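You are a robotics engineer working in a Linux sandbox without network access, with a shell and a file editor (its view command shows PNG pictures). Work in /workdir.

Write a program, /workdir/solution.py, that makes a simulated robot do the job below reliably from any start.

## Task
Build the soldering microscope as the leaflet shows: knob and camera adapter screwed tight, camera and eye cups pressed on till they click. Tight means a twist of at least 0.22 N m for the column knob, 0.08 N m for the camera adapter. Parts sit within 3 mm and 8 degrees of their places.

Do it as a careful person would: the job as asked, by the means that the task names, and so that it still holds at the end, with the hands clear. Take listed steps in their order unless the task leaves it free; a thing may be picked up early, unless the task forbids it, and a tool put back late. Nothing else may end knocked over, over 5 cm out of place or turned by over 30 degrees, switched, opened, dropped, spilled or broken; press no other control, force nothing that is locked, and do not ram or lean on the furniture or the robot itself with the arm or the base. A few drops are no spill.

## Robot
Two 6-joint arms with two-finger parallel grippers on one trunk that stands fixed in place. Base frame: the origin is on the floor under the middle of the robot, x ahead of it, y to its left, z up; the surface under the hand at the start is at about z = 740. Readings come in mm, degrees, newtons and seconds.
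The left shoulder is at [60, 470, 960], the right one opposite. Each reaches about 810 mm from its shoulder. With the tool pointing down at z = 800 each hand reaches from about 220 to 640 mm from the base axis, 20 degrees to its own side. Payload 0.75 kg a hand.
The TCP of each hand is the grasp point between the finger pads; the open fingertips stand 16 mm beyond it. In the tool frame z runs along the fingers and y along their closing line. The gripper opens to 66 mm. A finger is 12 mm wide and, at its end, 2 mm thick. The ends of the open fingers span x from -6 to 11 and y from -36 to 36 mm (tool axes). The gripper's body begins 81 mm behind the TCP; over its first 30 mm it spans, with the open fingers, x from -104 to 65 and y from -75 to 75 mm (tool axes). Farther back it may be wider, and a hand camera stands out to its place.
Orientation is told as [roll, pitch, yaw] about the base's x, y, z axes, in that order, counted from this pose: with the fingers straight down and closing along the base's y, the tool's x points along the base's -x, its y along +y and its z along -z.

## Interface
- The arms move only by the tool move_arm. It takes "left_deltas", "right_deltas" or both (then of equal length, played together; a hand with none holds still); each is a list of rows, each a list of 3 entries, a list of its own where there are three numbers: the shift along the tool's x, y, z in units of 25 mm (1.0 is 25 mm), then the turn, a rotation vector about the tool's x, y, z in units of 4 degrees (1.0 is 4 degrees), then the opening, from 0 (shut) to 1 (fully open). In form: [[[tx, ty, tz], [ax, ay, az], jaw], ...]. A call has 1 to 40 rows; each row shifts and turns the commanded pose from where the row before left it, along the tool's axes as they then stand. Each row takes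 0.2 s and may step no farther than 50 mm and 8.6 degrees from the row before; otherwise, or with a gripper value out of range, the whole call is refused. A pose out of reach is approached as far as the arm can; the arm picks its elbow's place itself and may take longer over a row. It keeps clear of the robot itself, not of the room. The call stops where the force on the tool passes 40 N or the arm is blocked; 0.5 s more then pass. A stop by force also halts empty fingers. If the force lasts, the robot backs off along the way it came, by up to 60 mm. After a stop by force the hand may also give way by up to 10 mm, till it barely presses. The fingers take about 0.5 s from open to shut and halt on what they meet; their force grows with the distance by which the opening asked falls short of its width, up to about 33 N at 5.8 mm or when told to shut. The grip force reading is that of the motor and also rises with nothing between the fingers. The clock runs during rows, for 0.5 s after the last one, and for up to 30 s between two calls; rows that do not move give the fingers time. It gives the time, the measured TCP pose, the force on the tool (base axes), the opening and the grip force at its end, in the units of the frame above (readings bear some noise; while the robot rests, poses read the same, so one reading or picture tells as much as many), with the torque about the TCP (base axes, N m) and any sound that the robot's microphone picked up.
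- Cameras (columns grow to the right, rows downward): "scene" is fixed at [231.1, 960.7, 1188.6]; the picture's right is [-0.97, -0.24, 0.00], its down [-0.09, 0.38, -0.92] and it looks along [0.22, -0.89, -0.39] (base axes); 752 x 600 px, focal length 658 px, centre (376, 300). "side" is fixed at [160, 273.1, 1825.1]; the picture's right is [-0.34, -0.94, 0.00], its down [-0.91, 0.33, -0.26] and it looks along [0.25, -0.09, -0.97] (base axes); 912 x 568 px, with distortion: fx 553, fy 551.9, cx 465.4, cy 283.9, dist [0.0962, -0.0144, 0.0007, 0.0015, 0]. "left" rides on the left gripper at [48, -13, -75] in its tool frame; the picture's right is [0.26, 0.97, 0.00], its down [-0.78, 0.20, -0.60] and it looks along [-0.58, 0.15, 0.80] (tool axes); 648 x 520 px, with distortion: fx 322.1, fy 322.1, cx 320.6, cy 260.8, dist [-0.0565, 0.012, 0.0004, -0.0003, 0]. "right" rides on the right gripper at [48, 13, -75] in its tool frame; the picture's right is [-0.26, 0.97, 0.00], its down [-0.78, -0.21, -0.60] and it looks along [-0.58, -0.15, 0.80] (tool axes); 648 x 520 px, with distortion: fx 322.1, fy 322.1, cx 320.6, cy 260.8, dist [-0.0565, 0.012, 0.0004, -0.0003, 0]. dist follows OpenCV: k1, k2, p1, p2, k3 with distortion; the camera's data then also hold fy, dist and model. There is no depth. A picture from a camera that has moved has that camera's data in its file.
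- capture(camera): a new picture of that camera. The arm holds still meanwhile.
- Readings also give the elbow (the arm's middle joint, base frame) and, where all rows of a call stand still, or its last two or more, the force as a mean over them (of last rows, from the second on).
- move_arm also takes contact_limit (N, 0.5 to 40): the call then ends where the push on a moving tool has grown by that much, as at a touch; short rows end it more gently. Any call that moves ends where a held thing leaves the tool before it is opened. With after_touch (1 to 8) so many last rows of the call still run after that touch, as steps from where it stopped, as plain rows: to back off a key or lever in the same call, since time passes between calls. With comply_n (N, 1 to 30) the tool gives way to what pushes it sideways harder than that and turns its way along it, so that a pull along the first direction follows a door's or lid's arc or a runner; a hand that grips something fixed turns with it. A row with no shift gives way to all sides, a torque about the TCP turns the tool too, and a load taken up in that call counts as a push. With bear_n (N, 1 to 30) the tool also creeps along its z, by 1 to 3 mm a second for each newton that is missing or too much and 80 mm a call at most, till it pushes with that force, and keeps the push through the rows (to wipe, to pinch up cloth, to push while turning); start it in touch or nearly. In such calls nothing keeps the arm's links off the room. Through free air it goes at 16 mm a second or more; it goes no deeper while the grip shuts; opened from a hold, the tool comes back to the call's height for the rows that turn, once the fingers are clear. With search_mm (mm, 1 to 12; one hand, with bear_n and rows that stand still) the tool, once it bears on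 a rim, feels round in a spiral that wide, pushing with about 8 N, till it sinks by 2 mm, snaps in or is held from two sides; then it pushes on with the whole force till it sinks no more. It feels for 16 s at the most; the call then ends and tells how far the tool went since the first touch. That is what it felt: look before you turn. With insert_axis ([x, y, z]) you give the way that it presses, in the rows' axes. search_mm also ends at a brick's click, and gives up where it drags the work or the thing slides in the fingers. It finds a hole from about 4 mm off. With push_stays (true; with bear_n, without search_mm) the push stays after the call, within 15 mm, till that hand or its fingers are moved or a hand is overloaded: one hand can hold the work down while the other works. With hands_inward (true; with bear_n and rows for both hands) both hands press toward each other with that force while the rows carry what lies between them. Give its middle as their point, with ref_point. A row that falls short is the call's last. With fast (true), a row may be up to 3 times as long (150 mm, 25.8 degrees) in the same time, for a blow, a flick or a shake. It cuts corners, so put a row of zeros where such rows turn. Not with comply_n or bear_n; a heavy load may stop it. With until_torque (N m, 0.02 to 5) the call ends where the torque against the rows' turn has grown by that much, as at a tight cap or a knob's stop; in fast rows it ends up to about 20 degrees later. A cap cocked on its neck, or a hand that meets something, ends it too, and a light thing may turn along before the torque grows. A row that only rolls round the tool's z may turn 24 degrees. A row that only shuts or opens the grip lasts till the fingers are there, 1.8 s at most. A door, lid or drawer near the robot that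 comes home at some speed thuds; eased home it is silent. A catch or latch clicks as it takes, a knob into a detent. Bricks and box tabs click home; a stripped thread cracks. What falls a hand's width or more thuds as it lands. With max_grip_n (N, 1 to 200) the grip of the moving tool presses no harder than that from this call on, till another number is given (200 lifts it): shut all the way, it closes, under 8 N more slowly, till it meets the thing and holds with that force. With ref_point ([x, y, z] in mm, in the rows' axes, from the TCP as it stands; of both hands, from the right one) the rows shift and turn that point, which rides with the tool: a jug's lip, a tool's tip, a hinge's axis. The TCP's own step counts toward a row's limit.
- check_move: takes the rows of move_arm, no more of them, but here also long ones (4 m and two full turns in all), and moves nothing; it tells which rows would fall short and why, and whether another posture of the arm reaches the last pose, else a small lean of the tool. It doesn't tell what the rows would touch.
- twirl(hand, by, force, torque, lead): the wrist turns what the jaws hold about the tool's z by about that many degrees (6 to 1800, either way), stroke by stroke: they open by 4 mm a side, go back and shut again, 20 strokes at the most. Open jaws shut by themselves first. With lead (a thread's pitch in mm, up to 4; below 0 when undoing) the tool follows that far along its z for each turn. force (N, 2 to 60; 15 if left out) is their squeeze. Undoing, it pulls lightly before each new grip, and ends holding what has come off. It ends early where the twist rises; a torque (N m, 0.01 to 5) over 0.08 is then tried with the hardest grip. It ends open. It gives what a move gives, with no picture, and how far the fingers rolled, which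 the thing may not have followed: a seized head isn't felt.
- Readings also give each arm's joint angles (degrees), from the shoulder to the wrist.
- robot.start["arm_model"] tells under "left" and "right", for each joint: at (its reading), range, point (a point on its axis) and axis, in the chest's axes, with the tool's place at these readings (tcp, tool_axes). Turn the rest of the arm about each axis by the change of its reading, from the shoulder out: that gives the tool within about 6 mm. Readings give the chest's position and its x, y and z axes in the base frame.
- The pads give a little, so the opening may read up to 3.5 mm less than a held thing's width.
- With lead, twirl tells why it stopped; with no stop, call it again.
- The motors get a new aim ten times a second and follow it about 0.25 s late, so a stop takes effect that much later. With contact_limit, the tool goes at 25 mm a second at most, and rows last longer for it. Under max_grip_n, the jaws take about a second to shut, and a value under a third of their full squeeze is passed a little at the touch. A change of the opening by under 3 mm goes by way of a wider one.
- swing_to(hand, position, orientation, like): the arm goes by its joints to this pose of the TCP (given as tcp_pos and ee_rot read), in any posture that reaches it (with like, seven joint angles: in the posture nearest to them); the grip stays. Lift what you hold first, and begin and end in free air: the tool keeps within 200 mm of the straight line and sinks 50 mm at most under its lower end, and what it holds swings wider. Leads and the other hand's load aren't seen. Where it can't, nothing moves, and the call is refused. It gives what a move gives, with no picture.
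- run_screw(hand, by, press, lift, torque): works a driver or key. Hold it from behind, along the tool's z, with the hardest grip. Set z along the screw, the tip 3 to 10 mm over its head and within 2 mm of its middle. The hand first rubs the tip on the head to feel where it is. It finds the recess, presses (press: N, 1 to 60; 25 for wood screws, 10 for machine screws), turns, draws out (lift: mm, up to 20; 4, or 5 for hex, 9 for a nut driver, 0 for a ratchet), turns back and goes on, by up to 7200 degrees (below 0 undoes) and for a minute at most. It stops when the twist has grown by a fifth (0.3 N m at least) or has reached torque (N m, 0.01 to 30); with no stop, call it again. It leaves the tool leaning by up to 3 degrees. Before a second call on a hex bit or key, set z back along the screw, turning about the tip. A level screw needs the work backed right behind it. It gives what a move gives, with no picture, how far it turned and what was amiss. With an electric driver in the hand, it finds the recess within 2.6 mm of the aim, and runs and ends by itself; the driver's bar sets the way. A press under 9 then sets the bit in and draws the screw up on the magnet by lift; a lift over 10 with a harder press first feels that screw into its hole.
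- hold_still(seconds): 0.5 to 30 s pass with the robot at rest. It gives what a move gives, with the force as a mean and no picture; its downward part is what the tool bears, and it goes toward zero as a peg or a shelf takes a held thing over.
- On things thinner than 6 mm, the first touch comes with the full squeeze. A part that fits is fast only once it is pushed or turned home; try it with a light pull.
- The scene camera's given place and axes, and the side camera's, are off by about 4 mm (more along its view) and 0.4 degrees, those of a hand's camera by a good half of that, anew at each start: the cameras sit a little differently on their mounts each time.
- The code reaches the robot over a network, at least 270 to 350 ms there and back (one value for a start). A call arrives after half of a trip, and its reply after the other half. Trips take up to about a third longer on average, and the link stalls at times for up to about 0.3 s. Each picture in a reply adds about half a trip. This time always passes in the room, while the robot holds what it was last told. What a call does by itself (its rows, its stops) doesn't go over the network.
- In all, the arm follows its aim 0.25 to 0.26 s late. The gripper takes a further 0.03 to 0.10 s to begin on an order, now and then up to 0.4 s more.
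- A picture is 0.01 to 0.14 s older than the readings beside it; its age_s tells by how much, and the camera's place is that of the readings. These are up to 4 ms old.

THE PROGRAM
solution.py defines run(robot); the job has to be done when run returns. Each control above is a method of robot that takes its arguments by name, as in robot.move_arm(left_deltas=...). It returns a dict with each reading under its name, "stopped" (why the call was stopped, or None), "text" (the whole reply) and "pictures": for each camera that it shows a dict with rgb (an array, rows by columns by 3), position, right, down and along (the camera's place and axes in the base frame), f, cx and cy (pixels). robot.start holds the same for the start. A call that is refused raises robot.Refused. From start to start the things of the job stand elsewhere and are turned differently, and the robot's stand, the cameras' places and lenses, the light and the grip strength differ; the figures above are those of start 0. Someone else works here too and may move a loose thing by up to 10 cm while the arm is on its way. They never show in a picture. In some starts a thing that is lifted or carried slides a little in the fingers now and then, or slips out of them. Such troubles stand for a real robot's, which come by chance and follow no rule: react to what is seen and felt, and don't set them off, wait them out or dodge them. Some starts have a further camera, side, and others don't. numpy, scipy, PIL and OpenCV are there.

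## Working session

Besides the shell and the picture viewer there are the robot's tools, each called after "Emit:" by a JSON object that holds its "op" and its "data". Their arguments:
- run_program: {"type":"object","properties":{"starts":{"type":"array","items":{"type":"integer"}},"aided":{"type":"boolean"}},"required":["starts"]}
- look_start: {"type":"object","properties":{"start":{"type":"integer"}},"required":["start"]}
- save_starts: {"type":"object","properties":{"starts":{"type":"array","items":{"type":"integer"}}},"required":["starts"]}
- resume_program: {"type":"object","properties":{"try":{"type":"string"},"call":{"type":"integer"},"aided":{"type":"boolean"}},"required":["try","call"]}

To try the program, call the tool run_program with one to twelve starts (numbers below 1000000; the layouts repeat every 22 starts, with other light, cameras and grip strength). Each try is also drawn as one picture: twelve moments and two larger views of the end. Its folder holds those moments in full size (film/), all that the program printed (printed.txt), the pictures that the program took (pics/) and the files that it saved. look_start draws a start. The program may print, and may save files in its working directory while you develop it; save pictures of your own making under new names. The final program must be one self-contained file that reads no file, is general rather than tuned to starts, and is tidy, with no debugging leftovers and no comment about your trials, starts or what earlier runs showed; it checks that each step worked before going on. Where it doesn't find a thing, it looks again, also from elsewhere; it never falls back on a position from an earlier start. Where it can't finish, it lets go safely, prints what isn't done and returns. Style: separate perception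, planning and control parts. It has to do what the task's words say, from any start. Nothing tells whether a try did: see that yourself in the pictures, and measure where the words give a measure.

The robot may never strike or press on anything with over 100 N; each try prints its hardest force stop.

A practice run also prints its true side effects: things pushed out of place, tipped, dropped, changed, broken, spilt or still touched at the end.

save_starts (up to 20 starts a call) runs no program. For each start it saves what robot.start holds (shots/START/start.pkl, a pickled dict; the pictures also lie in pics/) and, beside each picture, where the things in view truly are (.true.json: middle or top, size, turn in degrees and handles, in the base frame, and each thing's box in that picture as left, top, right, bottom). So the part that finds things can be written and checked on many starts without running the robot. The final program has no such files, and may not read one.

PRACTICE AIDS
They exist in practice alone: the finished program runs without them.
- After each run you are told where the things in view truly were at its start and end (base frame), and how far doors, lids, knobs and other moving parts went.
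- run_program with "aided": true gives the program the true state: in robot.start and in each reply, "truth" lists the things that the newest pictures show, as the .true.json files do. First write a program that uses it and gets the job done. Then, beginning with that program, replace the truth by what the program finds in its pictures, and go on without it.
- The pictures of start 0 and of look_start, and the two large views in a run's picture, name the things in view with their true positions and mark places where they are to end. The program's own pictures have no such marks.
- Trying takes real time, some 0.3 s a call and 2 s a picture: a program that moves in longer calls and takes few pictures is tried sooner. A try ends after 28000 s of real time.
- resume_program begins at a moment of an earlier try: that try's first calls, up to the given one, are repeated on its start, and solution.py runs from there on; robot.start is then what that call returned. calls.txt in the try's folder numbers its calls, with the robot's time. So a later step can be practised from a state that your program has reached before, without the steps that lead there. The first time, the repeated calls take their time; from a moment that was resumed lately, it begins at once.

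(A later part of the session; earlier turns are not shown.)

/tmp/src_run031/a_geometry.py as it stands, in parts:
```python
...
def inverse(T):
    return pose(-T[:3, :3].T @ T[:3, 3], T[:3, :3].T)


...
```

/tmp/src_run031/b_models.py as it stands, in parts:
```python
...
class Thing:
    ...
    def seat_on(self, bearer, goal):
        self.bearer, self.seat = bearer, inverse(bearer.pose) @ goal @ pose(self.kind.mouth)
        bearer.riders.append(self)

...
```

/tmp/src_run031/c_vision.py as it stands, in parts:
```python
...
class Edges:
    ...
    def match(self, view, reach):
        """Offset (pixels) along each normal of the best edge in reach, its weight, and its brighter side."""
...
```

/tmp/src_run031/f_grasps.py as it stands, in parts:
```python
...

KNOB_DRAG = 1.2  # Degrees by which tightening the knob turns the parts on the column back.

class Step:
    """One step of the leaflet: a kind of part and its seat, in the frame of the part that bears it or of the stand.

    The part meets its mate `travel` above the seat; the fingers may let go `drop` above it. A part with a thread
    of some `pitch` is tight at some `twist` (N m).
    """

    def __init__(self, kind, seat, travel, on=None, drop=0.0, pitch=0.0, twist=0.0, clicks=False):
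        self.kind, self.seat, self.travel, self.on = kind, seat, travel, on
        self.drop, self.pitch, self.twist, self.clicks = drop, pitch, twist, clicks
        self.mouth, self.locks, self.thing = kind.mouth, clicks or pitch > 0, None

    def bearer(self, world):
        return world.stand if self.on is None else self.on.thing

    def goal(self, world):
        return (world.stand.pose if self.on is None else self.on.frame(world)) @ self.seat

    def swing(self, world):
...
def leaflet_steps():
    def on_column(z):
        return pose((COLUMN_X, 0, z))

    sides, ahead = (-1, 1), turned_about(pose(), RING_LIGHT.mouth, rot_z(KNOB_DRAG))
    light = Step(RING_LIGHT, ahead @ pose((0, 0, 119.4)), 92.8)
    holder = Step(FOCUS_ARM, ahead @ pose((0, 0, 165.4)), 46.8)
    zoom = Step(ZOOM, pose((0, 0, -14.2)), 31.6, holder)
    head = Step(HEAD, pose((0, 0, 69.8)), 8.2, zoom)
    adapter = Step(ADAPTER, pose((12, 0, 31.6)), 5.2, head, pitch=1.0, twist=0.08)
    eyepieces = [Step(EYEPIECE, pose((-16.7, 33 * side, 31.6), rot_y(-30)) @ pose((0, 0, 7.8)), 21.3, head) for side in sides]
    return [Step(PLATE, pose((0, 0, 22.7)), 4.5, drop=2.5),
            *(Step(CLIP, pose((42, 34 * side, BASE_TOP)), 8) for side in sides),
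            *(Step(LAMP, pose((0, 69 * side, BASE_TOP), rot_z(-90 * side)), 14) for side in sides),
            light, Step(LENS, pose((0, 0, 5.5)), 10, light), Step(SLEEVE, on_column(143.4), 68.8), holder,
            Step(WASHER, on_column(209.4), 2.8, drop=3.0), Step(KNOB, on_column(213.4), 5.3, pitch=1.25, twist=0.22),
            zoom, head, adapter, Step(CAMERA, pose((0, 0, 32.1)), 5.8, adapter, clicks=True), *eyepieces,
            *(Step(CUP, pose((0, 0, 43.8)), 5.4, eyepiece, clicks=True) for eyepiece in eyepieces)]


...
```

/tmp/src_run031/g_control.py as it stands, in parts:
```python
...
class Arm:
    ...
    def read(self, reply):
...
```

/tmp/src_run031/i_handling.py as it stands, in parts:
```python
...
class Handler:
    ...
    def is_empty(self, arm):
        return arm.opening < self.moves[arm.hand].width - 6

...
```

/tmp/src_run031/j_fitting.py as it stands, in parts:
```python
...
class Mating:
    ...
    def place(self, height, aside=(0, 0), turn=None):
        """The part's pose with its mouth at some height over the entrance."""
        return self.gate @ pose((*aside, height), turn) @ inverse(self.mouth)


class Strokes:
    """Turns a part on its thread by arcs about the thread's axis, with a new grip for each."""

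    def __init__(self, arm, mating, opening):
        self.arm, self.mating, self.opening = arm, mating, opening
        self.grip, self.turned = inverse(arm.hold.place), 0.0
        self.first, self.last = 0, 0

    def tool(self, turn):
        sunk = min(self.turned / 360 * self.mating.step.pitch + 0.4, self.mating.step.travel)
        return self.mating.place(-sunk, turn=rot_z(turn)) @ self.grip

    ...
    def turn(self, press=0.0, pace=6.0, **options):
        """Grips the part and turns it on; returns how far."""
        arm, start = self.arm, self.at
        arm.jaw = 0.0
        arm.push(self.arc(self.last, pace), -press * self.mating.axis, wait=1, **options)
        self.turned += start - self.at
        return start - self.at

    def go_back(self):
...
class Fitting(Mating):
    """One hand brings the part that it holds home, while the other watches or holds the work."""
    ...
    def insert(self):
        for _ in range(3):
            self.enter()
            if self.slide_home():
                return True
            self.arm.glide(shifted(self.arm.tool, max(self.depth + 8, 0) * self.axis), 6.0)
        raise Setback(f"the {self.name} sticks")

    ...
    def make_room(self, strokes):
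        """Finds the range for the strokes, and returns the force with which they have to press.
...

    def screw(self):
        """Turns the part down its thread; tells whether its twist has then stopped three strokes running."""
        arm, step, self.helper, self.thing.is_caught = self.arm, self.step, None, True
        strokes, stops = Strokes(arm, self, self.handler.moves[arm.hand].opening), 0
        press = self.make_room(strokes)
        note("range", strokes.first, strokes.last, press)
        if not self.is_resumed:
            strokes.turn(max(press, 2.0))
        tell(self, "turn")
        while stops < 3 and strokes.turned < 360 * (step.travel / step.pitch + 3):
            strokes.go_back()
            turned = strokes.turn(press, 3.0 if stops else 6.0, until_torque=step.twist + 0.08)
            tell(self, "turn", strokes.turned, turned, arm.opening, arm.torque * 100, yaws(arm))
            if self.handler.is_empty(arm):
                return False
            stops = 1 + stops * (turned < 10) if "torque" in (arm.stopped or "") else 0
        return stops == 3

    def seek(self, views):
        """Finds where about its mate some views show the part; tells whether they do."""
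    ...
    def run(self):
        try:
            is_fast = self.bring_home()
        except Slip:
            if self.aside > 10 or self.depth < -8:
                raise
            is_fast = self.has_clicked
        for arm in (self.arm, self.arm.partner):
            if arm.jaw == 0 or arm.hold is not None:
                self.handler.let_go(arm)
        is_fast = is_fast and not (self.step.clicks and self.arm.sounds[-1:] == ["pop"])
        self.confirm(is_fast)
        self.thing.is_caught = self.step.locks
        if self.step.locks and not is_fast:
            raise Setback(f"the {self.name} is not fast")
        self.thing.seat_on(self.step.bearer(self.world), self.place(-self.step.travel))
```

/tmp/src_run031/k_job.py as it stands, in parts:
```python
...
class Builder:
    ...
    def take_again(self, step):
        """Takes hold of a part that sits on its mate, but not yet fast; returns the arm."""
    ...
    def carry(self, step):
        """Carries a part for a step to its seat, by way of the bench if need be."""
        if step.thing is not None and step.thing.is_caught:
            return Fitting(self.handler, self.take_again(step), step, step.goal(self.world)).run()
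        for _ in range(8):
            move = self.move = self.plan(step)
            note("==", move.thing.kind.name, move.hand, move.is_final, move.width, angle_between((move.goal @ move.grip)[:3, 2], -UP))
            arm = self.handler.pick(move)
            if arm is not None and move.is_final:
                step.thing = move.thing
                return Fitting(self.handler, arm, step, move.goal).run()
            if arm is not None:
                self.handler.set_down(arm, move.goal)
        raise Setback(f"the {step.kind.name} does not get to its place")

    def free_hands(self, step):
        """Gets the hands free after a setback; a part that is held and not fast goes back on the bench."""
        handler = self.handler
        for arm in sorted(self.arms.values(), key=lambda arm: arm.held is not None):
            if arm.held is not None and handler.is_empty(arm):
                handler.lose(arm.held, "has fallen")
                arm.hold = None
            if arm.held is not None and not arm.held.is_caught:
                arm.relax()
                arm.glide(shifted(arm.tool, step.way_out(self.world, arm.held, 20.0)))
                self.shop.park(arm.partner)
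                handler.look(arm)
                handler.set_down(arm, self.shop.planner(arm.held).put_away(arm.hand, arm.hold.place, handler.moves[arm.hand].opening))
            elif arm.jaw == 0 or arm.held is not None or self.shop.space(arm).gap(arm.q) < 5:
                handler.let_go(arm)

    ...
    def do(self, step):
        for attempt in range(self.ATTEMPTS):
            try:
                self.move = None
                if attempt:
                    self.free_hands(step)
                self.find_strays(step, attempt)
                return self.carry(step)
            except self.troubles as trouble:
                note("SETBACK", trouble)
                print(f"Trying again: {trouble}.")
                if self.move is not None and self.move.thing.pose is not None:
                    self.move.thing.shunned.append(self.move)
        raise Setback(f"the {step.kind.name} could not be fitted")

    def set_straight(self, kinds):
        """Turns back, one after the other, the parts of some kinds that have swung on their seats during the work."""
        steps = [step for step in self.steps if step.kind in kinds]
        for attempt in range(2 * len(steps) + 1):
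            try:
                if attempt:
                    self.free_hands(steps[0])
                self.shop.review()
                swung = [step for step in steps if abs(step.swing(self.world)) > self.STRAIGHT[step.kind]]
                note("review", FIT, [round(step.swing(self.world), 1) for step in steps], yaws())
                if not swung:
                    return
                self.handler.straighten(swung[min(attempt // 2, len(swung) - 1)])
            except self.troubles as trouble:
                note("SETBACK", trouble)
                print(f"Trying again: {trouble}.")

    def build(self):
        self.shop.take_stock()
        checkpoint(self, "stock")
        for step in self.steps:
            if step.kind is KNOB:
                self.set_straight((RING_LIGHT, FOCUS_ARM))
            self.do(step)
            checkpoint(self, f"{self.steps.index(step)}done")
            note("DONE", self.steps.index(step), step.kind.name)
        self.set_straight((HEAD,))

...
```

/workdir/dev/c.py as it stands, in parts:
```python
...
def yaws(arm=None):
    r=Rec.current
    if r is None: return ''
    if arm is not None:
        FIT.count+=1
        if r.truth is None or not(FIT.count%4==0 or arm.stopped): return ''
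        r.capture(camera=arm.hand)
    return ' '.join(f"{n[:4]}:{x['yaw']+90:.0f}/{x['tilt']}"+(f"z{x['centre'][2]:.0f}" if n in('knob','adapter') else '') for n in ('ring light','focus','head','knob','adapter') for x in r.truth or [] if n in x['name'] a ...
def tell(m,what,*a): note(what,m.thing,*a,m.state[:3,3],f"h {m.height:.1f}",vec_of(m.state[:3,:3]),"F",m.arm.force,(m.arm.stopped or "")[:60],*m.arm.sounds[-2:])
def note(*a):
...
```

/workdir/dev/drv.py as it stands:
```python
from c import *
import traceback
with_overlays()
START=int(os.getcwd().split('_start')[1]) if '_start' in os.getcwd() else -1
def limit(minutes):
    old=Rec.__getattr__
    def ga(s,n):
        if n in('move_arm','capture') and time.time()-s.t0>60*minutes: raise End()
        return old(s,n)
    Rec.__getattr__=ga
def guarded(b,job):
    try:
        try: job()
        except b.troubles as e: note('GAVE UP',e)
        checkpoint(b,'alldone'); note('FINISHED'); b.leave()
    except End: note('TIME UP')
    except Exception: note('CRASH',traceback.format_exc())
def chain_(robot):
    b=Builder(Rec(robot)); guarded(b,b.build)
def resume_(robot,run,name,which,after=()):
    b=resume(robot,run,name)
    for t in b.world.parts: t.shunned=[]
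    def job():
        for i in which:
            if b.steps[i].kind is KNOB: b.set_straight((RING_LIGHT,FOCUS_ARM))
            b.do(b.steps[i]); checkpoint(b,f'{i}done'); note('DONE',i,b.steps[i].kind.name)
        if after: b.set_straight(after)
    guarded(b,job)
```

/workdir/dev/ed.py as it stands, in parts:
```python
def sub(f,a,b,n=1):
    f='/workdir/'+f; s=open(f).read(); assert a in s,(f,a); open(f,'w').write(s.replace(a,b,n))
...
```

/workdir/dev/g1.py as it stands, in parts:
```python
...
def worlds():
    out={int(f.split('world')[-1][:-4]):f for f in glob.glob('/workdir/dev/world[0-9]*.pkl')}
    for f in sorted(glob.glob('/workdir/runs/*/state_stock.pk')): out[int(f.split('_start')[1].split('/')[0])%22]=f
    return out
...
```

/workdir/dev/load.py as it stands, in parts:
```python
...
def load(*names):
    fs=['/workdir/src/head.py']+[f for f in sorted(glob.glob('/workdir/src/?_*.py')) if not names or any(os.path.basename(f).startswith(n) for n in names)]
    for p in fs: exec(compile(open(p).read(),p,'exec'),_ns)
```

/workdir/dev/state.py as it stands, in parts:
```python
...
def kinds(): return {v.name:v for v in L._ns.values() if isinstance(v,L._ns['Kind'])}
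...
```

View /workdir/runs/031_start51/film.png

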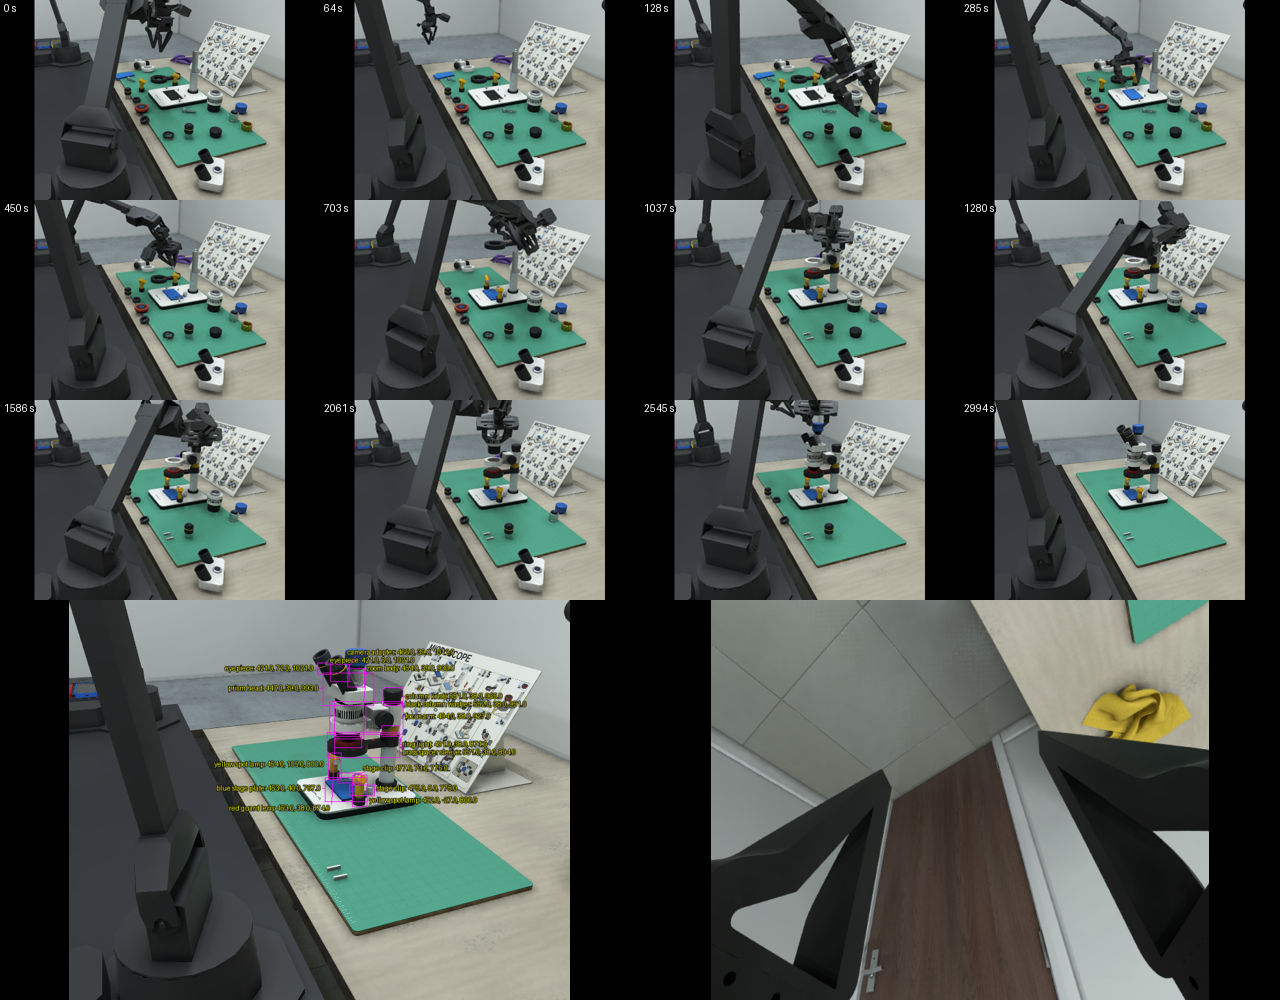

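```bash
cd /workdir; ls runs/031_start51/film; python3 -c "
import cv2,glob,numpy as np
fs=sorted(glob.glob('runs/031_start51/film/*.png'))
a=cv2.imread(fs[0]); b=cv2.imread(fs[-1]); print(a.shape)
cv2.imwrite('view/a.png',np.hstack([cv2.resize(x[60:560,180:700],None,fx=1.5,fy=1.5,interpolation=cv2.INTER_CUBIC) for x in (a,b)]))
"
```

```text
00_0s.png
01_64s.png
02_128s.png
03_285s.png
04_450s.png
05_703s.png
06_1037s.png
07_1280s.png
08_1586s.png
09_2061s.png
10_2545s.png
11_2994s.png
(400, 640, 3)
```

```bash
cd /workdir; python3 -c "
import cv2,glob,numpy as np
fs=sorted(glob.glob('runs/031_start51/film/*.png'))
ims=[cv2.imread(fs[i])[60:400,180:560] for i in (0,5,6,11)]
ims=[cv2.resize(x,None,fx=2,fy=2,interpolation=cv2.INTER_CUBIC) for x in ims]
cv2.imwrite('view/a.png',np.vstack([np.hstack(ims[:2]),np.hstack(ims[2:])]))
"; cat runs/031_start51/printed.txt; ls shots/7/pics; python3 -c "
import json
for t in json.load(open('/workdir/shots/7/pics/000_scene.true.json'))['things']: print(t['name'],t['centre'])"
```

```text
Trying again: the stage plate slipped from the fingers.
Trying again: the column knob is not fast.
The microscope is built.
000_left.json
000_left.png
000_left.true.json
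000_right.json
000_right.png
000_right.true.json
000_scene.json
000_scene.png
000_scene.true.json
000_side.json
000_side.png
000_side.true.json
blue stage plate [321.0, 376.0, 753.0]
stage clip [340.0, 297.0, 757.0]
stage clip [463.0, -96.0, 757.0]
yellow spot lamp [527.0, 169.0, 782.0]
yellow spot lamp [354.0, 158.0, 782.0]
ring light [510.0, 255.0, 761.0]
red guard lens [294.0, -20.0, 758.0]
brass spacer sleeve [596.0, -272.0, 760.0]
focus arm [459.0, 459.0, 769.0]
black column washer [322.0, -222.0, 758.0]
zoom body [565.0, -110.0, 788.0]
prism head [353.0, -424.0, 772.0]
eyepiece [278.0, 127.0, 764.0]
eyepiece [383.0, -246.0, 773.0]
column knob [472.0, -268.0, 761.0]
camera adapter [589.0, -206.0, 768.0]
```

View /workdir/view/a.png

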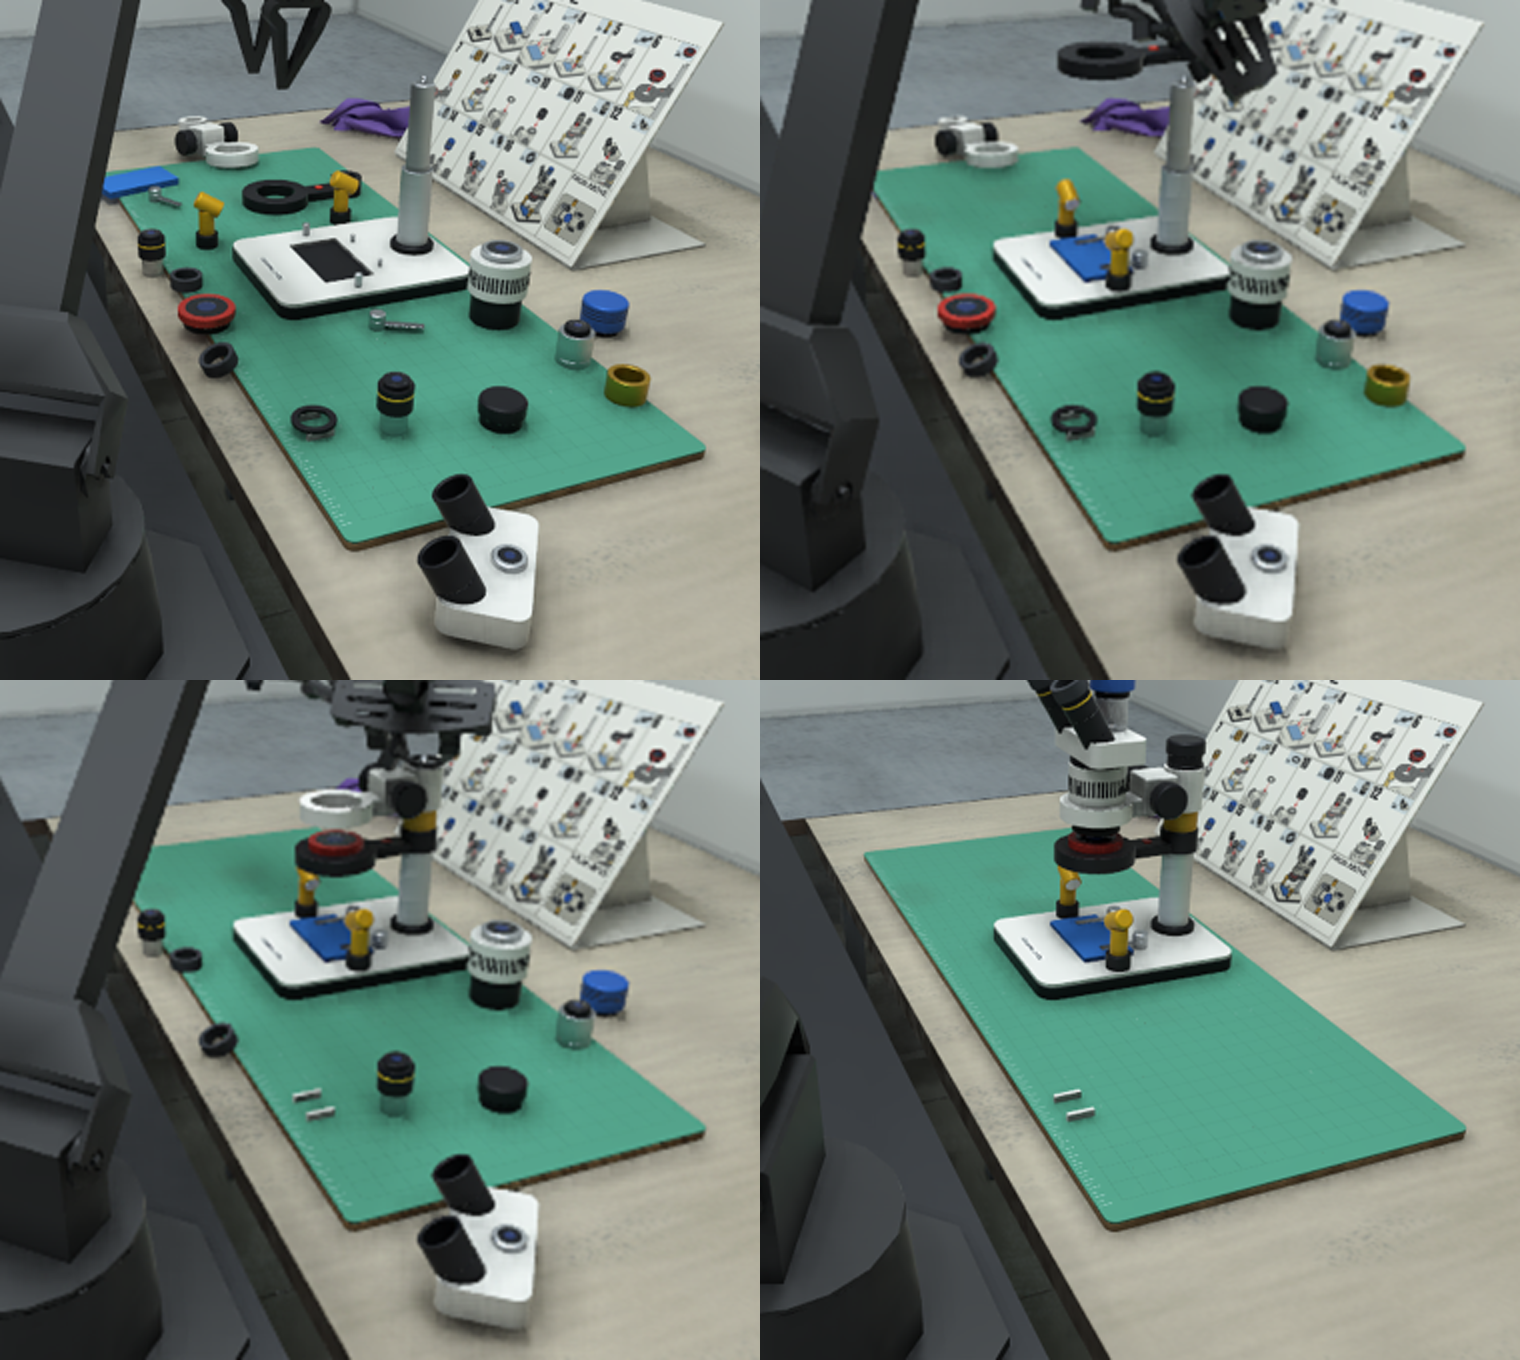

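```bash
cd /workdir; cat > dev/gs.py <<'E'
import sys,pickle,glob,re,numpy as np
for d in sorted(glob.glob('/workdir/runs/03[01]_*')):
    try: L=pickle.load(open(d+'/lite.pk','rb'))
    except Exception as e: print(d,'no lite'); continue
    g={h:np.percentile([r[h+'_gripper_force'] for n,k,r in L if h+'_gripper_force' in r],97) for h in('left','right')}
    txt=open(d+'/notes.txt').read()
    out=[]
    for name,end in (('column knob','DONE 10'),('camera adapter','DONE 13')):
        if '== '+name not in txt: continue
        seg=txt[txt.index('== '+name):]; seg=seg[:seg.index(end)] if end in seg else seg
        s=''.join('S' if 'torque' in l else '.' for l in seg.splitlines() if re.match(r'\d+ turn \d',l))
        out.append(s)
    print(d[-11:],'%.0f %.0f'%(g['left'],g['right']),*out)
E
python3 dev/gs.py
```

```text
/030_start0 33 33 .....................SSS .................SSS
/030_start1 33 33 ...................SSS ..........SSS
030_start11 33 33 S............S..SSS ........SSS
030_start12 22 22 .............SSS .........SSSSSSSS
030_start13 33 33 ............SSS ........SSS
030_start16 29 29 ..........................SSSSS.SSS ..........................................SSS
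/030_start2 33 33 ................SSS .........SSS
030_start20 33 33 ................................SSSS ..................SSS
030_start21 22 22 ....................SS.S.SSSS.SS.SSSSSSSS.SS.S.SSSS 
/030_start3 24 24 ....................SSSSS ..............................SSS
/030_start8 33 33 ............SSS ........SSS
/030_start9 25 25 ................SSS .........SSS
031_start48 32 32 .................SSS .........SSS
031_start49 33 33 ....................................SSS ..........SSS
031_start50 33 33 ..............SSS ........SSS
031_start51 22 22 ...................S.SS.SSSS.S.S.SSSS.SS.S.S.S.S.S.SSSSSSSSSS ..........SSS
031_start54 33 33 .................SSS ..........SSS
031_start55 21 22 ............SSS .........SSS
031_start58 28 28 ....................SSS ..........SSS
031_start59 33 33 .....................SSSS .................SSS
031_start61 33 33 .................SSS .........SSS
031_start62 33 33 ............SSS ........SSS
031_start63 33 33 .............SSSSS .........SSS
031_start65 33 33 .................SSSSS ............SSS
```

```bash
cd /workdir; sed -n '/^class Thing/,$p' src/b_models.py; sed -n '/^class Planner/,$p' src/f_grasps.py
```

```text
class Thing:
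    """A thing in the room; cov is that of a twist about its middle, None if its pose is certain."""

    def __init__(self, kind, where=None, cov=None):
        self.kind, self.pose, self.cov = kind, where, cov
        self.bearer, self.seat, self.riders = None, None, []
        self.shunned, self.is_caught = [], False

    @property
    def seated(self):
        return self.bearer is not None

    @property
    def stack(self):
        """The thing and all that bears it."""
        return [self] + (self.bearer.stack if self.seated else [])

    @property
    def solid(self):
        return self.kind.solid.placed(self.pose)

    @property
    def middle(self):
        return apply(self.pose, self.kind.middle)

    def move_to(self, where):
        for rider in self.riders:
            rider.move_to(where @ inverse(self.pose) @ rider.pose)
        self.pose = where

    def nudge(self, twist):
        self.move_to(shifted(turned_about(self.pose, self.middle, rot_vec(twist[3:])), twist[:3]))

    def allow(self, cov):
        """Lets the pose be fitted, with the covariance of a twist about the mouth."""
        self.cov = moved_cov(cov, self.pose @ pose(self.kind.mouth), self.middle)

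    def swung(self, turn):
        """The thing's pose after a turn about its mouth."""
        return self.pose @ turned_about(pose(), self.kind.mouth, rot_z(turn))

    def seat_on(self, bearer, goal):
        self.bearer, self.seat = bearer, inverse(bearer.pose) @ goal @ pose(self.kind.mouth)
        bearer.riders.append(self)

    def settle(self):
        """Brings a seated thing's pose back within the play of its seat, on which it is free to turn."""
        seat = self.bearer.pose @ self.seat
        state = inverse(seat) @ self.pose @ pose(self.kind.mouth)
        tilt = swing(UP, state[:3, 2])
        shift = np.r_[limited(state[:2, 3], 0.9), limited(state[2:3, 3], 1.2)]
        self.pose = seat @ pose(shift, rot_vec(limited(vec_of(tilt), 2.5)) @ tilt.T @ state[:3, :3]) @ pose(-self.kind.mouth)


def is_level(thing, mat):
    """Whether a thing stands upright or upside down, all of it on one level."""
    x, y, _ = apply(inverse(mat) @ thing.pose, thing.kind.skin).T
    return abs(thing.pose[2, 2]) > 0.999 and np.ptp(ground_height(x, y)) == 0


class World:
    """What is known about the table and the things on it."""

    def __init__(self):
        self.mat, self.stand, self.leaflet = Thing(MAT), Thing(STAND), Thing(LEAFLET)
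        self.parts = [Thing(kind) for kind in KIT]
        self.clutter, self.fixtures = [], None

    def things(self):
        return [t for t in [self.mat, self.stand, self.leaflet] + self.parts if t.pose is not None]

    def seated(self):
        return [t for t in self.parts if t.seated]

    def loose(self):
        return [t for t in self.parts if t.pose is not None and not t.seated and not t.is_caught]

    def solids(self, without=()):
        return [TABLE, TRUNK] + [t.solid for t in self.things() if t not in without]

    def obstacles(self, without=()):
        return Solid.union(self.solids(without) + self.clutter)

    def loosen(self, thing, shift=2.0):
        """Lets a loose thing's pose be fitted anew, as far as what it rests on allows."""
        level = is_level(thing, self.mat.pose)
        thing.cov = spread((shift, shift, 0.3), (0.3, 0.3, 1.5 * shift)) if level else spread((shift, shift, 0.7 * shift), 1.5 * shift)

    def steady(self, shaken):
        """Lets the stand and the seated parts be fitted anew; after a touch they may have slid or turned."""
        self.stand.cov = spread((1, 1, 0), (0, 0, 0.5)) if shaken else None
        for thing in self.seated():
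            thing.allow(spread(0.3, (0.2, 0.2, 2.0 if shaken else 0.4)))

    def map_fixtures(self):
        fixtures = self.obstacles([self.stand, *self.parts])
        self.fixtures = Field((130, -860, TABLE_Z - 8), (850, 760, TABLE_Z + 540), 4.0).plus(fixtures)

    def field(self, without=(), further=()):
        solids = [t.solid for t in [self.stand, *self.parts] if t.pose is not None and t not in without]
        return self.fixtures.plus(Solid.union(solids + list(further)))
class Planner:
    """Finds the carries that take a part to its seat, if need be by way of free places on the bench."""

    REGRASP, GOOD_ENOUGH, TOLERABLE = 3.0, 4.0, 11.0
    LIFTS = (0 * UP, 50 * UP)

    def __init__(self, world, calibrations, thing, ignored=(), further=()):
        self.world, self.calibrations, self.thing, self.kind = world, calibrations, thing, thing.kind
        self.grips, self.without = grips_of(thing.kind), [thing, *ignored]
        self.field, self.brush = world.field(self.without, further), 0 * UP

    def bench(self):
        return Bench(self.world, self.without)

    @property
    def other_rests(self):
        """Besides upright, the rests that are most like how the part lies, and on a side rather than upside down."""
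        rests = [] if self.kind.reversible else self.kind.rests[1:]
        return sorted(rests, key=lambda rest: norm(rest[2] - self.thing.pose[2, :3]) + 3 * abs(rest[2, 2]))[:2]

    def rate(self, site, rises=LIFTS, wanted=True, strokes=False):
        """Rates the grips at a site; the part also has to be in reach when shifted by each of `rises`."""
        grips, frames = self.grips, site.pose @ site.likenesses
        weight = self.kind.weight * (not self.thing.seated)
        twists = np.abs(frames[:, 2, :3] @ grips.levers.T) * weight / GRIP_TWIST
        wanted = wanted & (twists.min(0) < 1)
        tools, twists = frames[:, None] @ grips.poses[wanted], twists[:, wanted]
        openings = np.broadcast_to(grips.openings[wanted], twists.shape)
        costs = np.full((len(HANDS),) + twists.shape, np.inf)
        for index, hand in enumerate(HANDS):
            wrists = tools[..., :3, 3] - WRIST_TO_TCP * tools[..., :3, 2]
            chosen = (twists < 1) & (wrists[..., 2] > TABLE_Z + 70) & (np.linalg.norm(wrists - shoulder(hand), axis=-1) < 625)
            if chosen.any():
                poses = np.array([tools[chosen] + pose(rise) - pose() for rise in rises] + [tools[chosen] @ pose(-40 * UP)])
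                postures = self.calibrations[hand].rough_joints(poses)
                twisted = (np.ptp(np.nan_to_num(postures), axis=0).max(-1) > 50) | (strokes & (np.abs(postures[0, :, 5]) > 140))
                strain = np.fmax(gravity_loads(hand, postures[0])[:, 0] - 0.88, 0) / 0.04
                costs[index, chosen] = np.where(twisted, np.inf, awkwardness(postures).max(0) + 2 * twists[chosen] ** 2 + weight * strain ** 2)
        for opening in np.unique(grips.openings):
            chosen = np.isfinite(costs).any(0) & (openings == opening)
            room = room_of(self.field, tools[chosen] + pose(site.leeway + self.brush) - pose(), opening, (28, 56))
            costs[:, chosen] += np.where(room > LEAST_ROOM, 5 * (1 - room) ** 2, np.inf)
        if strokes:
            ahead = np.maximum.accumulate([np.roll(costs, k, 1) for k in range(8)])
            costs = np.min([ahead[k] + 14 / k - 2 for k in range(2, 8)], 0)
        site.costs, site.choice = np.full((len(HANDS), len(grips)), np.inf), np.zeros((len(HANDS), len(grips)), int)
        site.costs[:, wanted], site.choice[:, wanted] = costs.min(1) + grips.costs[wanted] / 2, costs.argmin(1)
        return site

    def source(self, lift):
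        """The site where the part is; grips like those that have failed cost more."""
        source = self.rate(Site(self.kind, self.thing.pose), (0 * UP, lift))
        for failed in self.thing.shunned:
            alike = (self.grips.poses[:, :3, :3] * failed.axes).sum((1, 2)) - 3
            source.costs[HANDS.index(failed.hand)] += 2.5 * np.exp(6 * alike)
        return source

    def stops(self, rests, wanted=True, leeway=0.0):
        """Rated sites where the part can be set down."""
        sites = []
        for rest in rests:
            alike = self.kind.is_round and abs(rest[2, 2]) > 0.99
            for yaw in range(0, 1 if alike else int(self.kind.period or 360), 30):
                sites += [self.rate(Site(self.kind, place, self.REGRASP + 2 * (rest[2, 2] < 0.99), leeway * UP), wanted=wanted)
                          for place in self.bench.places(self.kind, rot_z(yaw) @ rest, (7, 3, 3) if alike else (3, 1, 1))]
        return sites

    def best_carry(self, source, options, lift, target=None):
        """The least cost and its carry, given sites with the cost of each grip from there on; no carry if it is infinite."""
        cost, site, costs = min((((source.costs + costs).min(), site, costs) for site, costs in options),
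                                key=lambda option: option[0], default=(np.inf, None, None))
        if np.isinf(cost):
            return cost, None
        choice = np.unravel_index((source.costs + costs).argmin(), source.costs.shape)
        return cost, Move(self.thing, self.grips, source, site, choice, lift, site is target)

    def plan(self, step):
        """The cost of the best way to the seat of a step, and its first carry."""
        seat, lift = step.goal(self.world), step.way_out(self.world, self.thing, 25.0)
        source, target = self.source(lift), Site(self.kind, seat, leeway=step.drop * seat[:3, 2])
        self.rate(target, (0 * UP, (step.travel + 25) * seat[:3, 2]), strokes=step.pitch > 0)
        target.costs += (self.grips.levers_of(step.mouth)[:, 2] / 35) ** 2
        usable = np.isfinite(np.minimum(source.costs, target.costs)).any(0)
        options, onward, upright = [(target, target.costs)], target.costs, self.kind.rests[:1]
        for rests, wanted, rounds, enough in ((upright, usable, 1, self.GOOD_ENOUGH), (upright + self.other_rests, True, 3, self.TOLERABLE)):
            if (source.costs + onward).min() > enough and np.isfinite(source.costs.min() + target.costs.min()):
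                stops = self.stops(rests, wanted)
                for _ in range(rounds):
                    options += [(site, site.costs + site.cost + (site.costs + onward).min()) for site in stops]
                    onward = np.min([costs for _, costs in options], 0)
        return self.best_carry(source, options, lift, target)

    def fetch(self):
        """A carry that gets a lamp out of a tight place by the fingers' tips, which may brush the bench; None if there is none."""
        if self.kind is not LAMP:
            return None
        self.grips, self.brush = tip_grips(), 2 * UP
        return self.set_aside(self.thing.middle[None])

    def make_way(self, step, carry):
        """The move that `carry` gets from a planner or, where that needs more room, one that takes a loose part out of its way."""
        points = np.array([self.thing.middle, self.bench.middle, step.goal(self.world)[:3, 3]])
        others = [t for t in self.world.loose() if t is not self.thing]
        others.sort(key=lambda t: t.solid.distance(points, 999).min())
        for count in range(min(len(others), 8) + 1):
            move = carry(Planner(self.world, self.calibrations, self.thing, others[:count]))
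            if move is not None:
                moves = (Planner(self.world, self.calibrations, t).set_aside(points) for t in others[count - 1::-1])
                return next(filter(None, moves), None) if count else move
        return None

    def set_aside(self, points):
        """A carry to a place well away from some points, best on the side of the hand that is nearer the stand."""
        source = self.source(self.LIFTS[1])
        far = np.array([[norm(self.world.stand.middle - shoulder(hand)) / 100] for hand in HANDS])
        stops = self.stops(self.kind.rests[:1] + self.other_rests[:1], np.isfinite(source.costs).any(0))
        options = [(site, site.costs + site.cost + far) for site in stops if np.linalg.norm(points - site.pose[:3, 3], axis=1).min() > 150]
        return self.best_carry(source, options, self.LIFTS[1])[1]

    def put_away(self, hand, place, opening):
        """A pose on the bench at which a hand can leave the part, which it holds at a place in its tool frame."""
        self.grips = Grips(inverse(place)[None], opening)
        hand, as_held = HANDS.index(hand), self.thing.pose[:3, :3]
        for rests, leeway in ((self.kind.rests[:1] + self.other_rests, 5.0), (self.kind.rests[:1] + [as_held], 18.0)):
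            site = min(self.stops(rests, leeway=leeway), key=lambda site: site.cost + site.costs[hand, 0], default=None)
            if site is not None and np.isfinite(site.costs[hand, 0]):
                return shifted(site.pose @ site.likenesses[site.choice[hand, 0]], (leeway - 5.0) * UP)
        raise Setback(f"there is no room to put the {self.kind.name} down")

    def in_place(self, hands, strokes=False):
        """The best grip, by one of some hands, of the part where it is seated; None if there is none."""
        site = self.rate(Site(self.kind, self.thing.pose), (0 * UP,), strokes=strokes)
        return self.best_carry(site, [(site, [[0 if hand in hands else np.inf] for hand in HANDS])], 0 * UP)[1]

    def poke(self, turn):
        """The best pose of shut fingers to turn the seated part one way, with the way back as its lift; None if there is none."""
        self.field, options = self.field.plus(self.thing.solid), []
        for point, way in np.array(POKES[self.kind]) * [1, np.sign(turn), 1]:
            self.grips, away = pokes_at(point, way), -self.thing.pose[:3, :3] @ way
            site = self.rate(Site(self.kind, self.thing.pose, leeway=4 * away), (0 * UP, 35 * away))
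            options.append(self.best_carry(site, [(site, 0.0)], away))
        return min(options, key=lambda option: option[0])[1]
```

```bash
cd /workdir; cat dev/ed.py; cat > /tmp/e1.py <<'E'
import sys; sys.path.insert(0,'/workdir/dev')
from ed import sub
sub('src/f_grasps.py','KNOB_DRAG = 1.2 ','KNOB_DRAG = 0.7 ')
sub('src/f_grasps.py','''    of some `pitch` is tight at some `twist` (N m).
    """

    def __init__(self, kind, seat, travel, on=None, drop=0.0, pitch=0.0, twist=0.0, clicks=False):
        self.kind, self.seat, self.travel, self.on = kind, seat, travel, on
        self.drop, self.pitch, self.twist, self.clicks = drop, pitch, twist, clicks
''','''    of some `pitch` is tight at some `twist` (N m), and then `clamps` parts of some kinds.
    """

    def __init__(self, kind, seat, travel, on=None, drop=0.0, pitch=0.0, twist=0.0, clamps=(), clicks=False):
        self.kind, self.seat, self.travel, self.on = kind, seat, travel, on
        self.drop, self.pitch, self.twist, self.clamps, self.clicks = drop, pitch, twist, clamps, clicks
''')
sub('src/f_grasps.py','''            Step(WASHER, on_column(209.4), 2.8, drop=3.0), Step(KNOB, on_column(213.4), 5.3, pitch=1.25, twist=0.22),
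''','''            Step(WASHER, on_column(209.4), 2.8, drop=3.0),
            Step(KNOB, on_column(213.4), 5.3, pitch=1.25, twist=0.22, clamps=(RING_LIGHT, FOCUS_ARM)),
''')
sub('src/j_fitting.py','''    def __init__(self, arm, mating, opening):
        self.arm, self.mating, self.opening = arm, mating, opening
        self.grip, self.turned = inverse(arm.hold.place), 0.0
        self.first, self.last = 0, 0

    def tool(self, turn):
        sunk = min(self.turned / 360 * self.mating.step.pitch + 0.4, self.mating.step.travel)
''','''    def __init__(self, arm, mating, opening, depth):
        self.arm, self.mating, self.opening, self.depth = arm, mating, opening, depth
        self.grip, self.turned = inverse(arm.hold.place), 0.0
        self.first, self.last = 0, 0

    def tool(self, turn):
        sunk = min(self.depth + self.turned / 360 * self.mating.step.pitch + 0.4, self.mating.step.travel)
''')
sub('src/j_fitting.py','''    def screw(self):
        """Turns the part down its thread; tells whether its twist has then stopped three strokes running."""
        arm, step, self.helper, self.thing.is_caught = self.arm, self.step, None, True
        strokes, stops = Strokes(arm, self, self.handler.moves[arm.hand].opening), 0
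        press = self.make_room(strokes)
        note("range", strokes.first, strokes.last, press)
        if not self.is_resumed:
            strokes.turn(max(press, 2.0))
        tell(self, "turn")
        while stops < 3 and strokes.turned < 360 * (step.travel / step.pitch + 3):
            strokes.go_back()
            turned = strokes.turn(press, 3.0 if stops else 6.0, until_torque=step.twist + 0.08)
            tell(self, "turn", strokes.turned, turned, arm.opening, arm.torque * 100, yaws(arm))
            if self.handler.is_empty(arm):
                return False
            stops = 1 + stops * (turned < 10) if "torque" in (arm.stopped or "") else 0
        return stops == 3
''','''    def screw(self):
        """Turns the part down its thread, till its twist stops stroke after stroke or it is time to pause; tells whether it got there."""
        arm, step, self.helper, self.thing.is_caught = self.arm, self.step, None, True
        strokes, stops = Strokes(arm, self, self.handler.moves[arm.hand].opening, max(self.depth, 0) * self.is_resumed), []
        press = self.make_room(strokes)
        most = 360 * step.travel / step.pitch + (strokes.last - strokes.first - 180 if self.pauses else 1080)
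        note("range", strokes.first, strokes.last, press, self.depth)
        if not self.is_resumed:
            strokes.turn(max(press, 2.0))
        tell(self, "turn")
        while sum(stops[-6:]) < 4 and strokes.turned < most:
            strokes.go_back()
            strokes.turn(press, 3.0 if any(stops[-1:]) else 6.0, until_torque=step.twist + 0.08)
            tell(self, "turn", strokes.turned, arm.opening, arm.torque * 100, yaws(arm))
            if self.handler.is_empty(arm):
                return False
            stops.append("torque" in (arm.stopped or ""))
        return self.pauses or sum(stops[-6:]) == 4
''')
sub('src/j_fitting.py','''        """Grips the part and turns it on; returns how far."""''','''        """Grips the part and turns it on."""''')
sub('src/j_fitting.py','''        self.turned += start - self.at
        return start - self.at
''','''        self.turned += start - self.at
''')
sub('src/j_fitting.py','''    @property
    def has_clicked(self):''','''    @property
    def pauses(self):
        """A part that clamps others is at first left half a turn short of tight, so that they can be set straight."""
        return bool(self.step.clamps) and not self.is_resumed

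    @property
    def has_clicked(self):''')
sub('src/j_fitting.py','''        self.thing.seat_on(self.step.bearer(self.world), self.place(-self.step.travel))''','''        if not self.pauses:
            self.thing.seat_on(self.step.bearer(self.world), self.place(-self.step.travel))''')
sub('src/k_job.py','''        """Carries a part for a step to its seat, by way of the bench if need be."""
        if step.thing is not None and step.thing.is_caught:
            return Fitting(self.handler, self.take_again(step), step, step.goal(self.world)).run()
        for _ in range(8):''','''        """Carries a part for a step to its seat, by way of the bench if need be."""
        for _ in range(8):''')
sub('src/k_job.py','''    def free_hands(self, step):''','''    def fit(self, step):
        """Brings a part to its mate, unless it is there, and finishes what is then left to do."""
        if step.thing is None or not step.thing.is_caught:
            self.carry(step)
        if not step.thing.seated:
            self.set_straight(step.clamps)
            Fitting(self.handler, self.take_again(step), step, step.goal(self.world)).run()

    def free_hands(self, step):''')
sub('src/k_job.py','''                return self.carry(step)
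''','''                return self.fit(step)
''')
sub('src/k_job.py','''        for attempt in range(2 * len(steps) + 1):
            try:
                if attempt:
                    self.free_hands(steps[0])''','''        for attempt in range(3 * len(steps)):
            try:
                if attempt:
                    self.free_hands(steps[0])''')
sub('src/k_job.py','''            if step.kind is KNOB:
                self.set_straight((RING_LIGHT, FOCUS_ARM))
''','')
sub('dev/drv.py','''            if b.steps[i].kind is KNOB: b.set_straight((RING_LIGHT,FOCUS_ARM))
''','')
E
python3 /tmp/e1.py; grep -h -B1 -A12 "review" runs/031_start49/notes.txt | cut -c1-200 | head -90
```

```text
def sub(f,a,b,n=1):
    f='/workdir/'+f; s=open(f).read(); assert a in s,(f,a); open(f,'w').write(s.replace(a,b,n))
def cut(f,a,b,new=''):
    f='/workdir/'+f; s=open(f).read(); i=s.index(a); j=s.index(b,i+1) if b else len(s); open(f,'w').write(s[:i]+new+s[j:]); return s[i:j]
448 DONE 9 column washer
452 review [bg 760/887 | bg 787/878] [0.2, -1.3] ring:1/1 focu:3/1
458 poke T( -1  1  0)[35/35 bg 395/474 | 243/260 bg 374/451] -1.6 2.7 (0.1 -11.8 -1.0) (-6.8 -4.7 3.2) ring:1/1 focu:3/1
461 poke T( -1  2  0)[35/35 bg 371/437 | 243/260 bg 384/451] -0.1 0.2 (-0.1 -0.0 0.9) (-8.1 -5.3 2.4) ring:0/1 focu:1/1
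469 review [bg 745/876 | bg 979/1125] [1.2, 0.2] ring:0/1 focu:1/1
475 poke T( -0  1  1)[37/56 bg 374/498 | 102/111 bg 612/673] 1.3 2.1 (-1.1 10.9 0.4) (-6.2 3.9 3.4) ring:0/1 focu:1/1
478 poke T( -0  2  1)[41/58 bg 357/469 | 104/112 bg 631/681] -0.0 -0.0 (0.7 -0.2 0.4) (-6.3 4.1 3.4) ring:1/1 focu:2/1
486 review [bg 907/1124 | bg 940/1048] [-0.2, -0.7] ring:1/1 focu:2/1
486 == column knob right False 39.6 30.0
489 inspect T( -1  2 -0)[87/104 bg 372/401] eyepiece [139 149] eyepiece [101 115] eye cup [0 0]
492 inspect T( -1  2  0)[72/72 bg 12/13 | 82/104 bg 132/135]
493 in (-0.3 -0.4 -0.5) 
494 shut 39.6 38.1
496 held T( -1  1 -1)[57/64 bg 0/0] (-0.0 0.1 -0.0 0.2 0.1 0.1)
500 down (-0.3 1.0 0.4 0.0 -0.2 -0.3) (-3.0 -5.8 2.5)
504 inspect T( -2  1  0)[74/79 bg 378/392] eyepiece [109 121] eye cup [0 0] zoom body [0 0]
504 == column knob left True 39.6 60.0
507 inspect T( -2  1  0)[99/118 bg 799/910] eyepiece [175 198] eye cup [0 0] zoom body [59 68]
510 inspect T( -2  1  0)[9/12 bg 334/408 | 99/118 bg 567/645]
511 in (-1.0 1.6 -0.8) 
--
948 DONE 18 eye cup
952 review [bg 829/1042 | bg 928/1151] [0.8] ring:2/0 focu:3/0 head:3/0 knob:-68/0z965 adap:111/0z1012
952 FINISHED
```

```bash
cd /workdir; for d in runs/031_*; do echo $d; grep SETBACK $d/notes.txt | cut -c1-150; done; grep -B14 -A6 "cannot reach" runs/031_start58/notes.txt | cut -c1-200
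```

```text
runs/031_start48
258 SETBACK the ring light is not where it was
runs/031_start49
363 SETBACK the focus arm is not where it was
runs/031_start50
432 SETBACK the focus arm does not sit right
919 SETBACK the eye cup is not where it was
runs/031_start51
69 SETBACK the stage plate slipped from the fingers
631 SETBACK the column knob is not fast
runs/031_start54
492 SETBACK the camera adapter is not where it was
818 SETBACK the eyepiece slipped from the fingers
runs/031_start55
81 SETBACK the stage plate is not where it was
runs/031_start58
620 SETBACK the right arm cannot reach that far
runs/031_start59
runs/031_start61
87 SETBACK the stage plate slipped from the fingers
354 SETBACK the focus arm slipped from the fingers
392 SETBACK the focus arm slipped from the fingers
runs/031_start62
344 SETBACK the focus arm slipped from the fingers
623 SETBACK the zoom body slipped from the fingers
runs/031_start63
272 SETBACK the ring light slipped from the fingers
runs/031_start65
127 SETBACK the fingers have not closed on the stage clip
132 SETBACK the stage clip is not where it was
475 SETBACK the column washer does not sit right
715 SETBACK the camera adapter seems to lie where no hand can take it
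605 look T(-19-11 -6)[86/260 bg 73/79 | 36/197 bg 514/614] (1.6 -0.3 -1.5) h 6.7 (-0.2 -0.5 0.2) F (1.7 3.4 0.7) 
606 try (-0.1 0.0) (0.8 0.4 -1.7) h 6.5 (-0.0 -0.5 0.1) F (0.4 3.6 2.1) 
607 try (0.2 0.2) (0.4 0.8 -1.4) h 6.8 (-0.1 -0.5 0.4) F (1.6 2.4 1.6) 
608 try (-0.2 -0.3) (0.2 -0.4 -1.7) h 6.5 (-0.0 -0.3 0.2) F (0.8 2.4 2.2) 
610 look T(-18-11 -6)[78/260 bg 92/101 | 51/199 bg 515/618] (0.5 -0.6 -1.5) h 6.7 (-0.1 -0.2 0.1) F (0.8 2.4 2.2) 
611 try (-0.2 0.0) (0.7 -0.2 -1.5) h 6.7 (0.0 -0.4 0.1) F (1.0 1.3 1.9) 
612 try (-0.8 -0.1) (-0.2 -0.1 -1.1) h 7.1 (-0.2 -0.3 0.1) F (2.2 3.8 2.1) 
613 try (-0.5 -0.3) (-0.3 -1.0 -1.4) h 6.8 (-0.4 -0.3 0.0) F (1.0 0.7 0.9) 
615 look T(-19-11 -6)[87/260 bg 64/70 | 45/198 bg 508/614] (-0.6 -0.8 -1.4) h 6.8 (-0.5 -0.3 0.1) F (1.0 0.7 0.9) 
616 try (-0.3 -0.2) (-0.5 -0.2 -1.3) h 6.9 (-0.3 -0.3 0.1) F (0.3 -0.2 0.9) 
617 try (0.2 0.6) (-0.4 1.3 -1.3) h 6.9 (-0.3 -0.2 0.2) F (-1.4 -1.8 0.9) 
618 try (-0.1 0.8) (2.6 -0.4 -1.3) h 6.9 (-0.7 -0.8 0.3) F (1.3 5.0 1.7) 
620 SLIP 0.30 0.77 (-11.2 -1.2 11.1 -6.5 -22.1 -10.4)
620 look T( -5 -4  0)[193/260 bg 214/255 | 193/248 bg 564/684] (25.6 11.7 9.3) h 17.5 (1.5 -20.8 16.0) F (1.3 5.0 1.7) 
620 SETBACK the right arm cannot reach that far
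627 down (1.2 1.6 1.1 -0.0 -0.1 0.3) (2.6 0.0 -1.5)
631 inspect T( -3 -5  0)[203/260 bg 0/0] camera [0 0] eyepiece [0 0] camera adapter [0 0]
631 == prism head right True 29.6 55.0
633 inspect T( -3 -5 -0)[220/260 bg 164/171] camera [77 84] eyepiece [0 0] camera adapter [0 0]
636 inspect T( -3 -5 -0)[216/245 bg 45/45 | 227/260 bg 87/87]
637 in (-0.6 0.1 1.4) 
```

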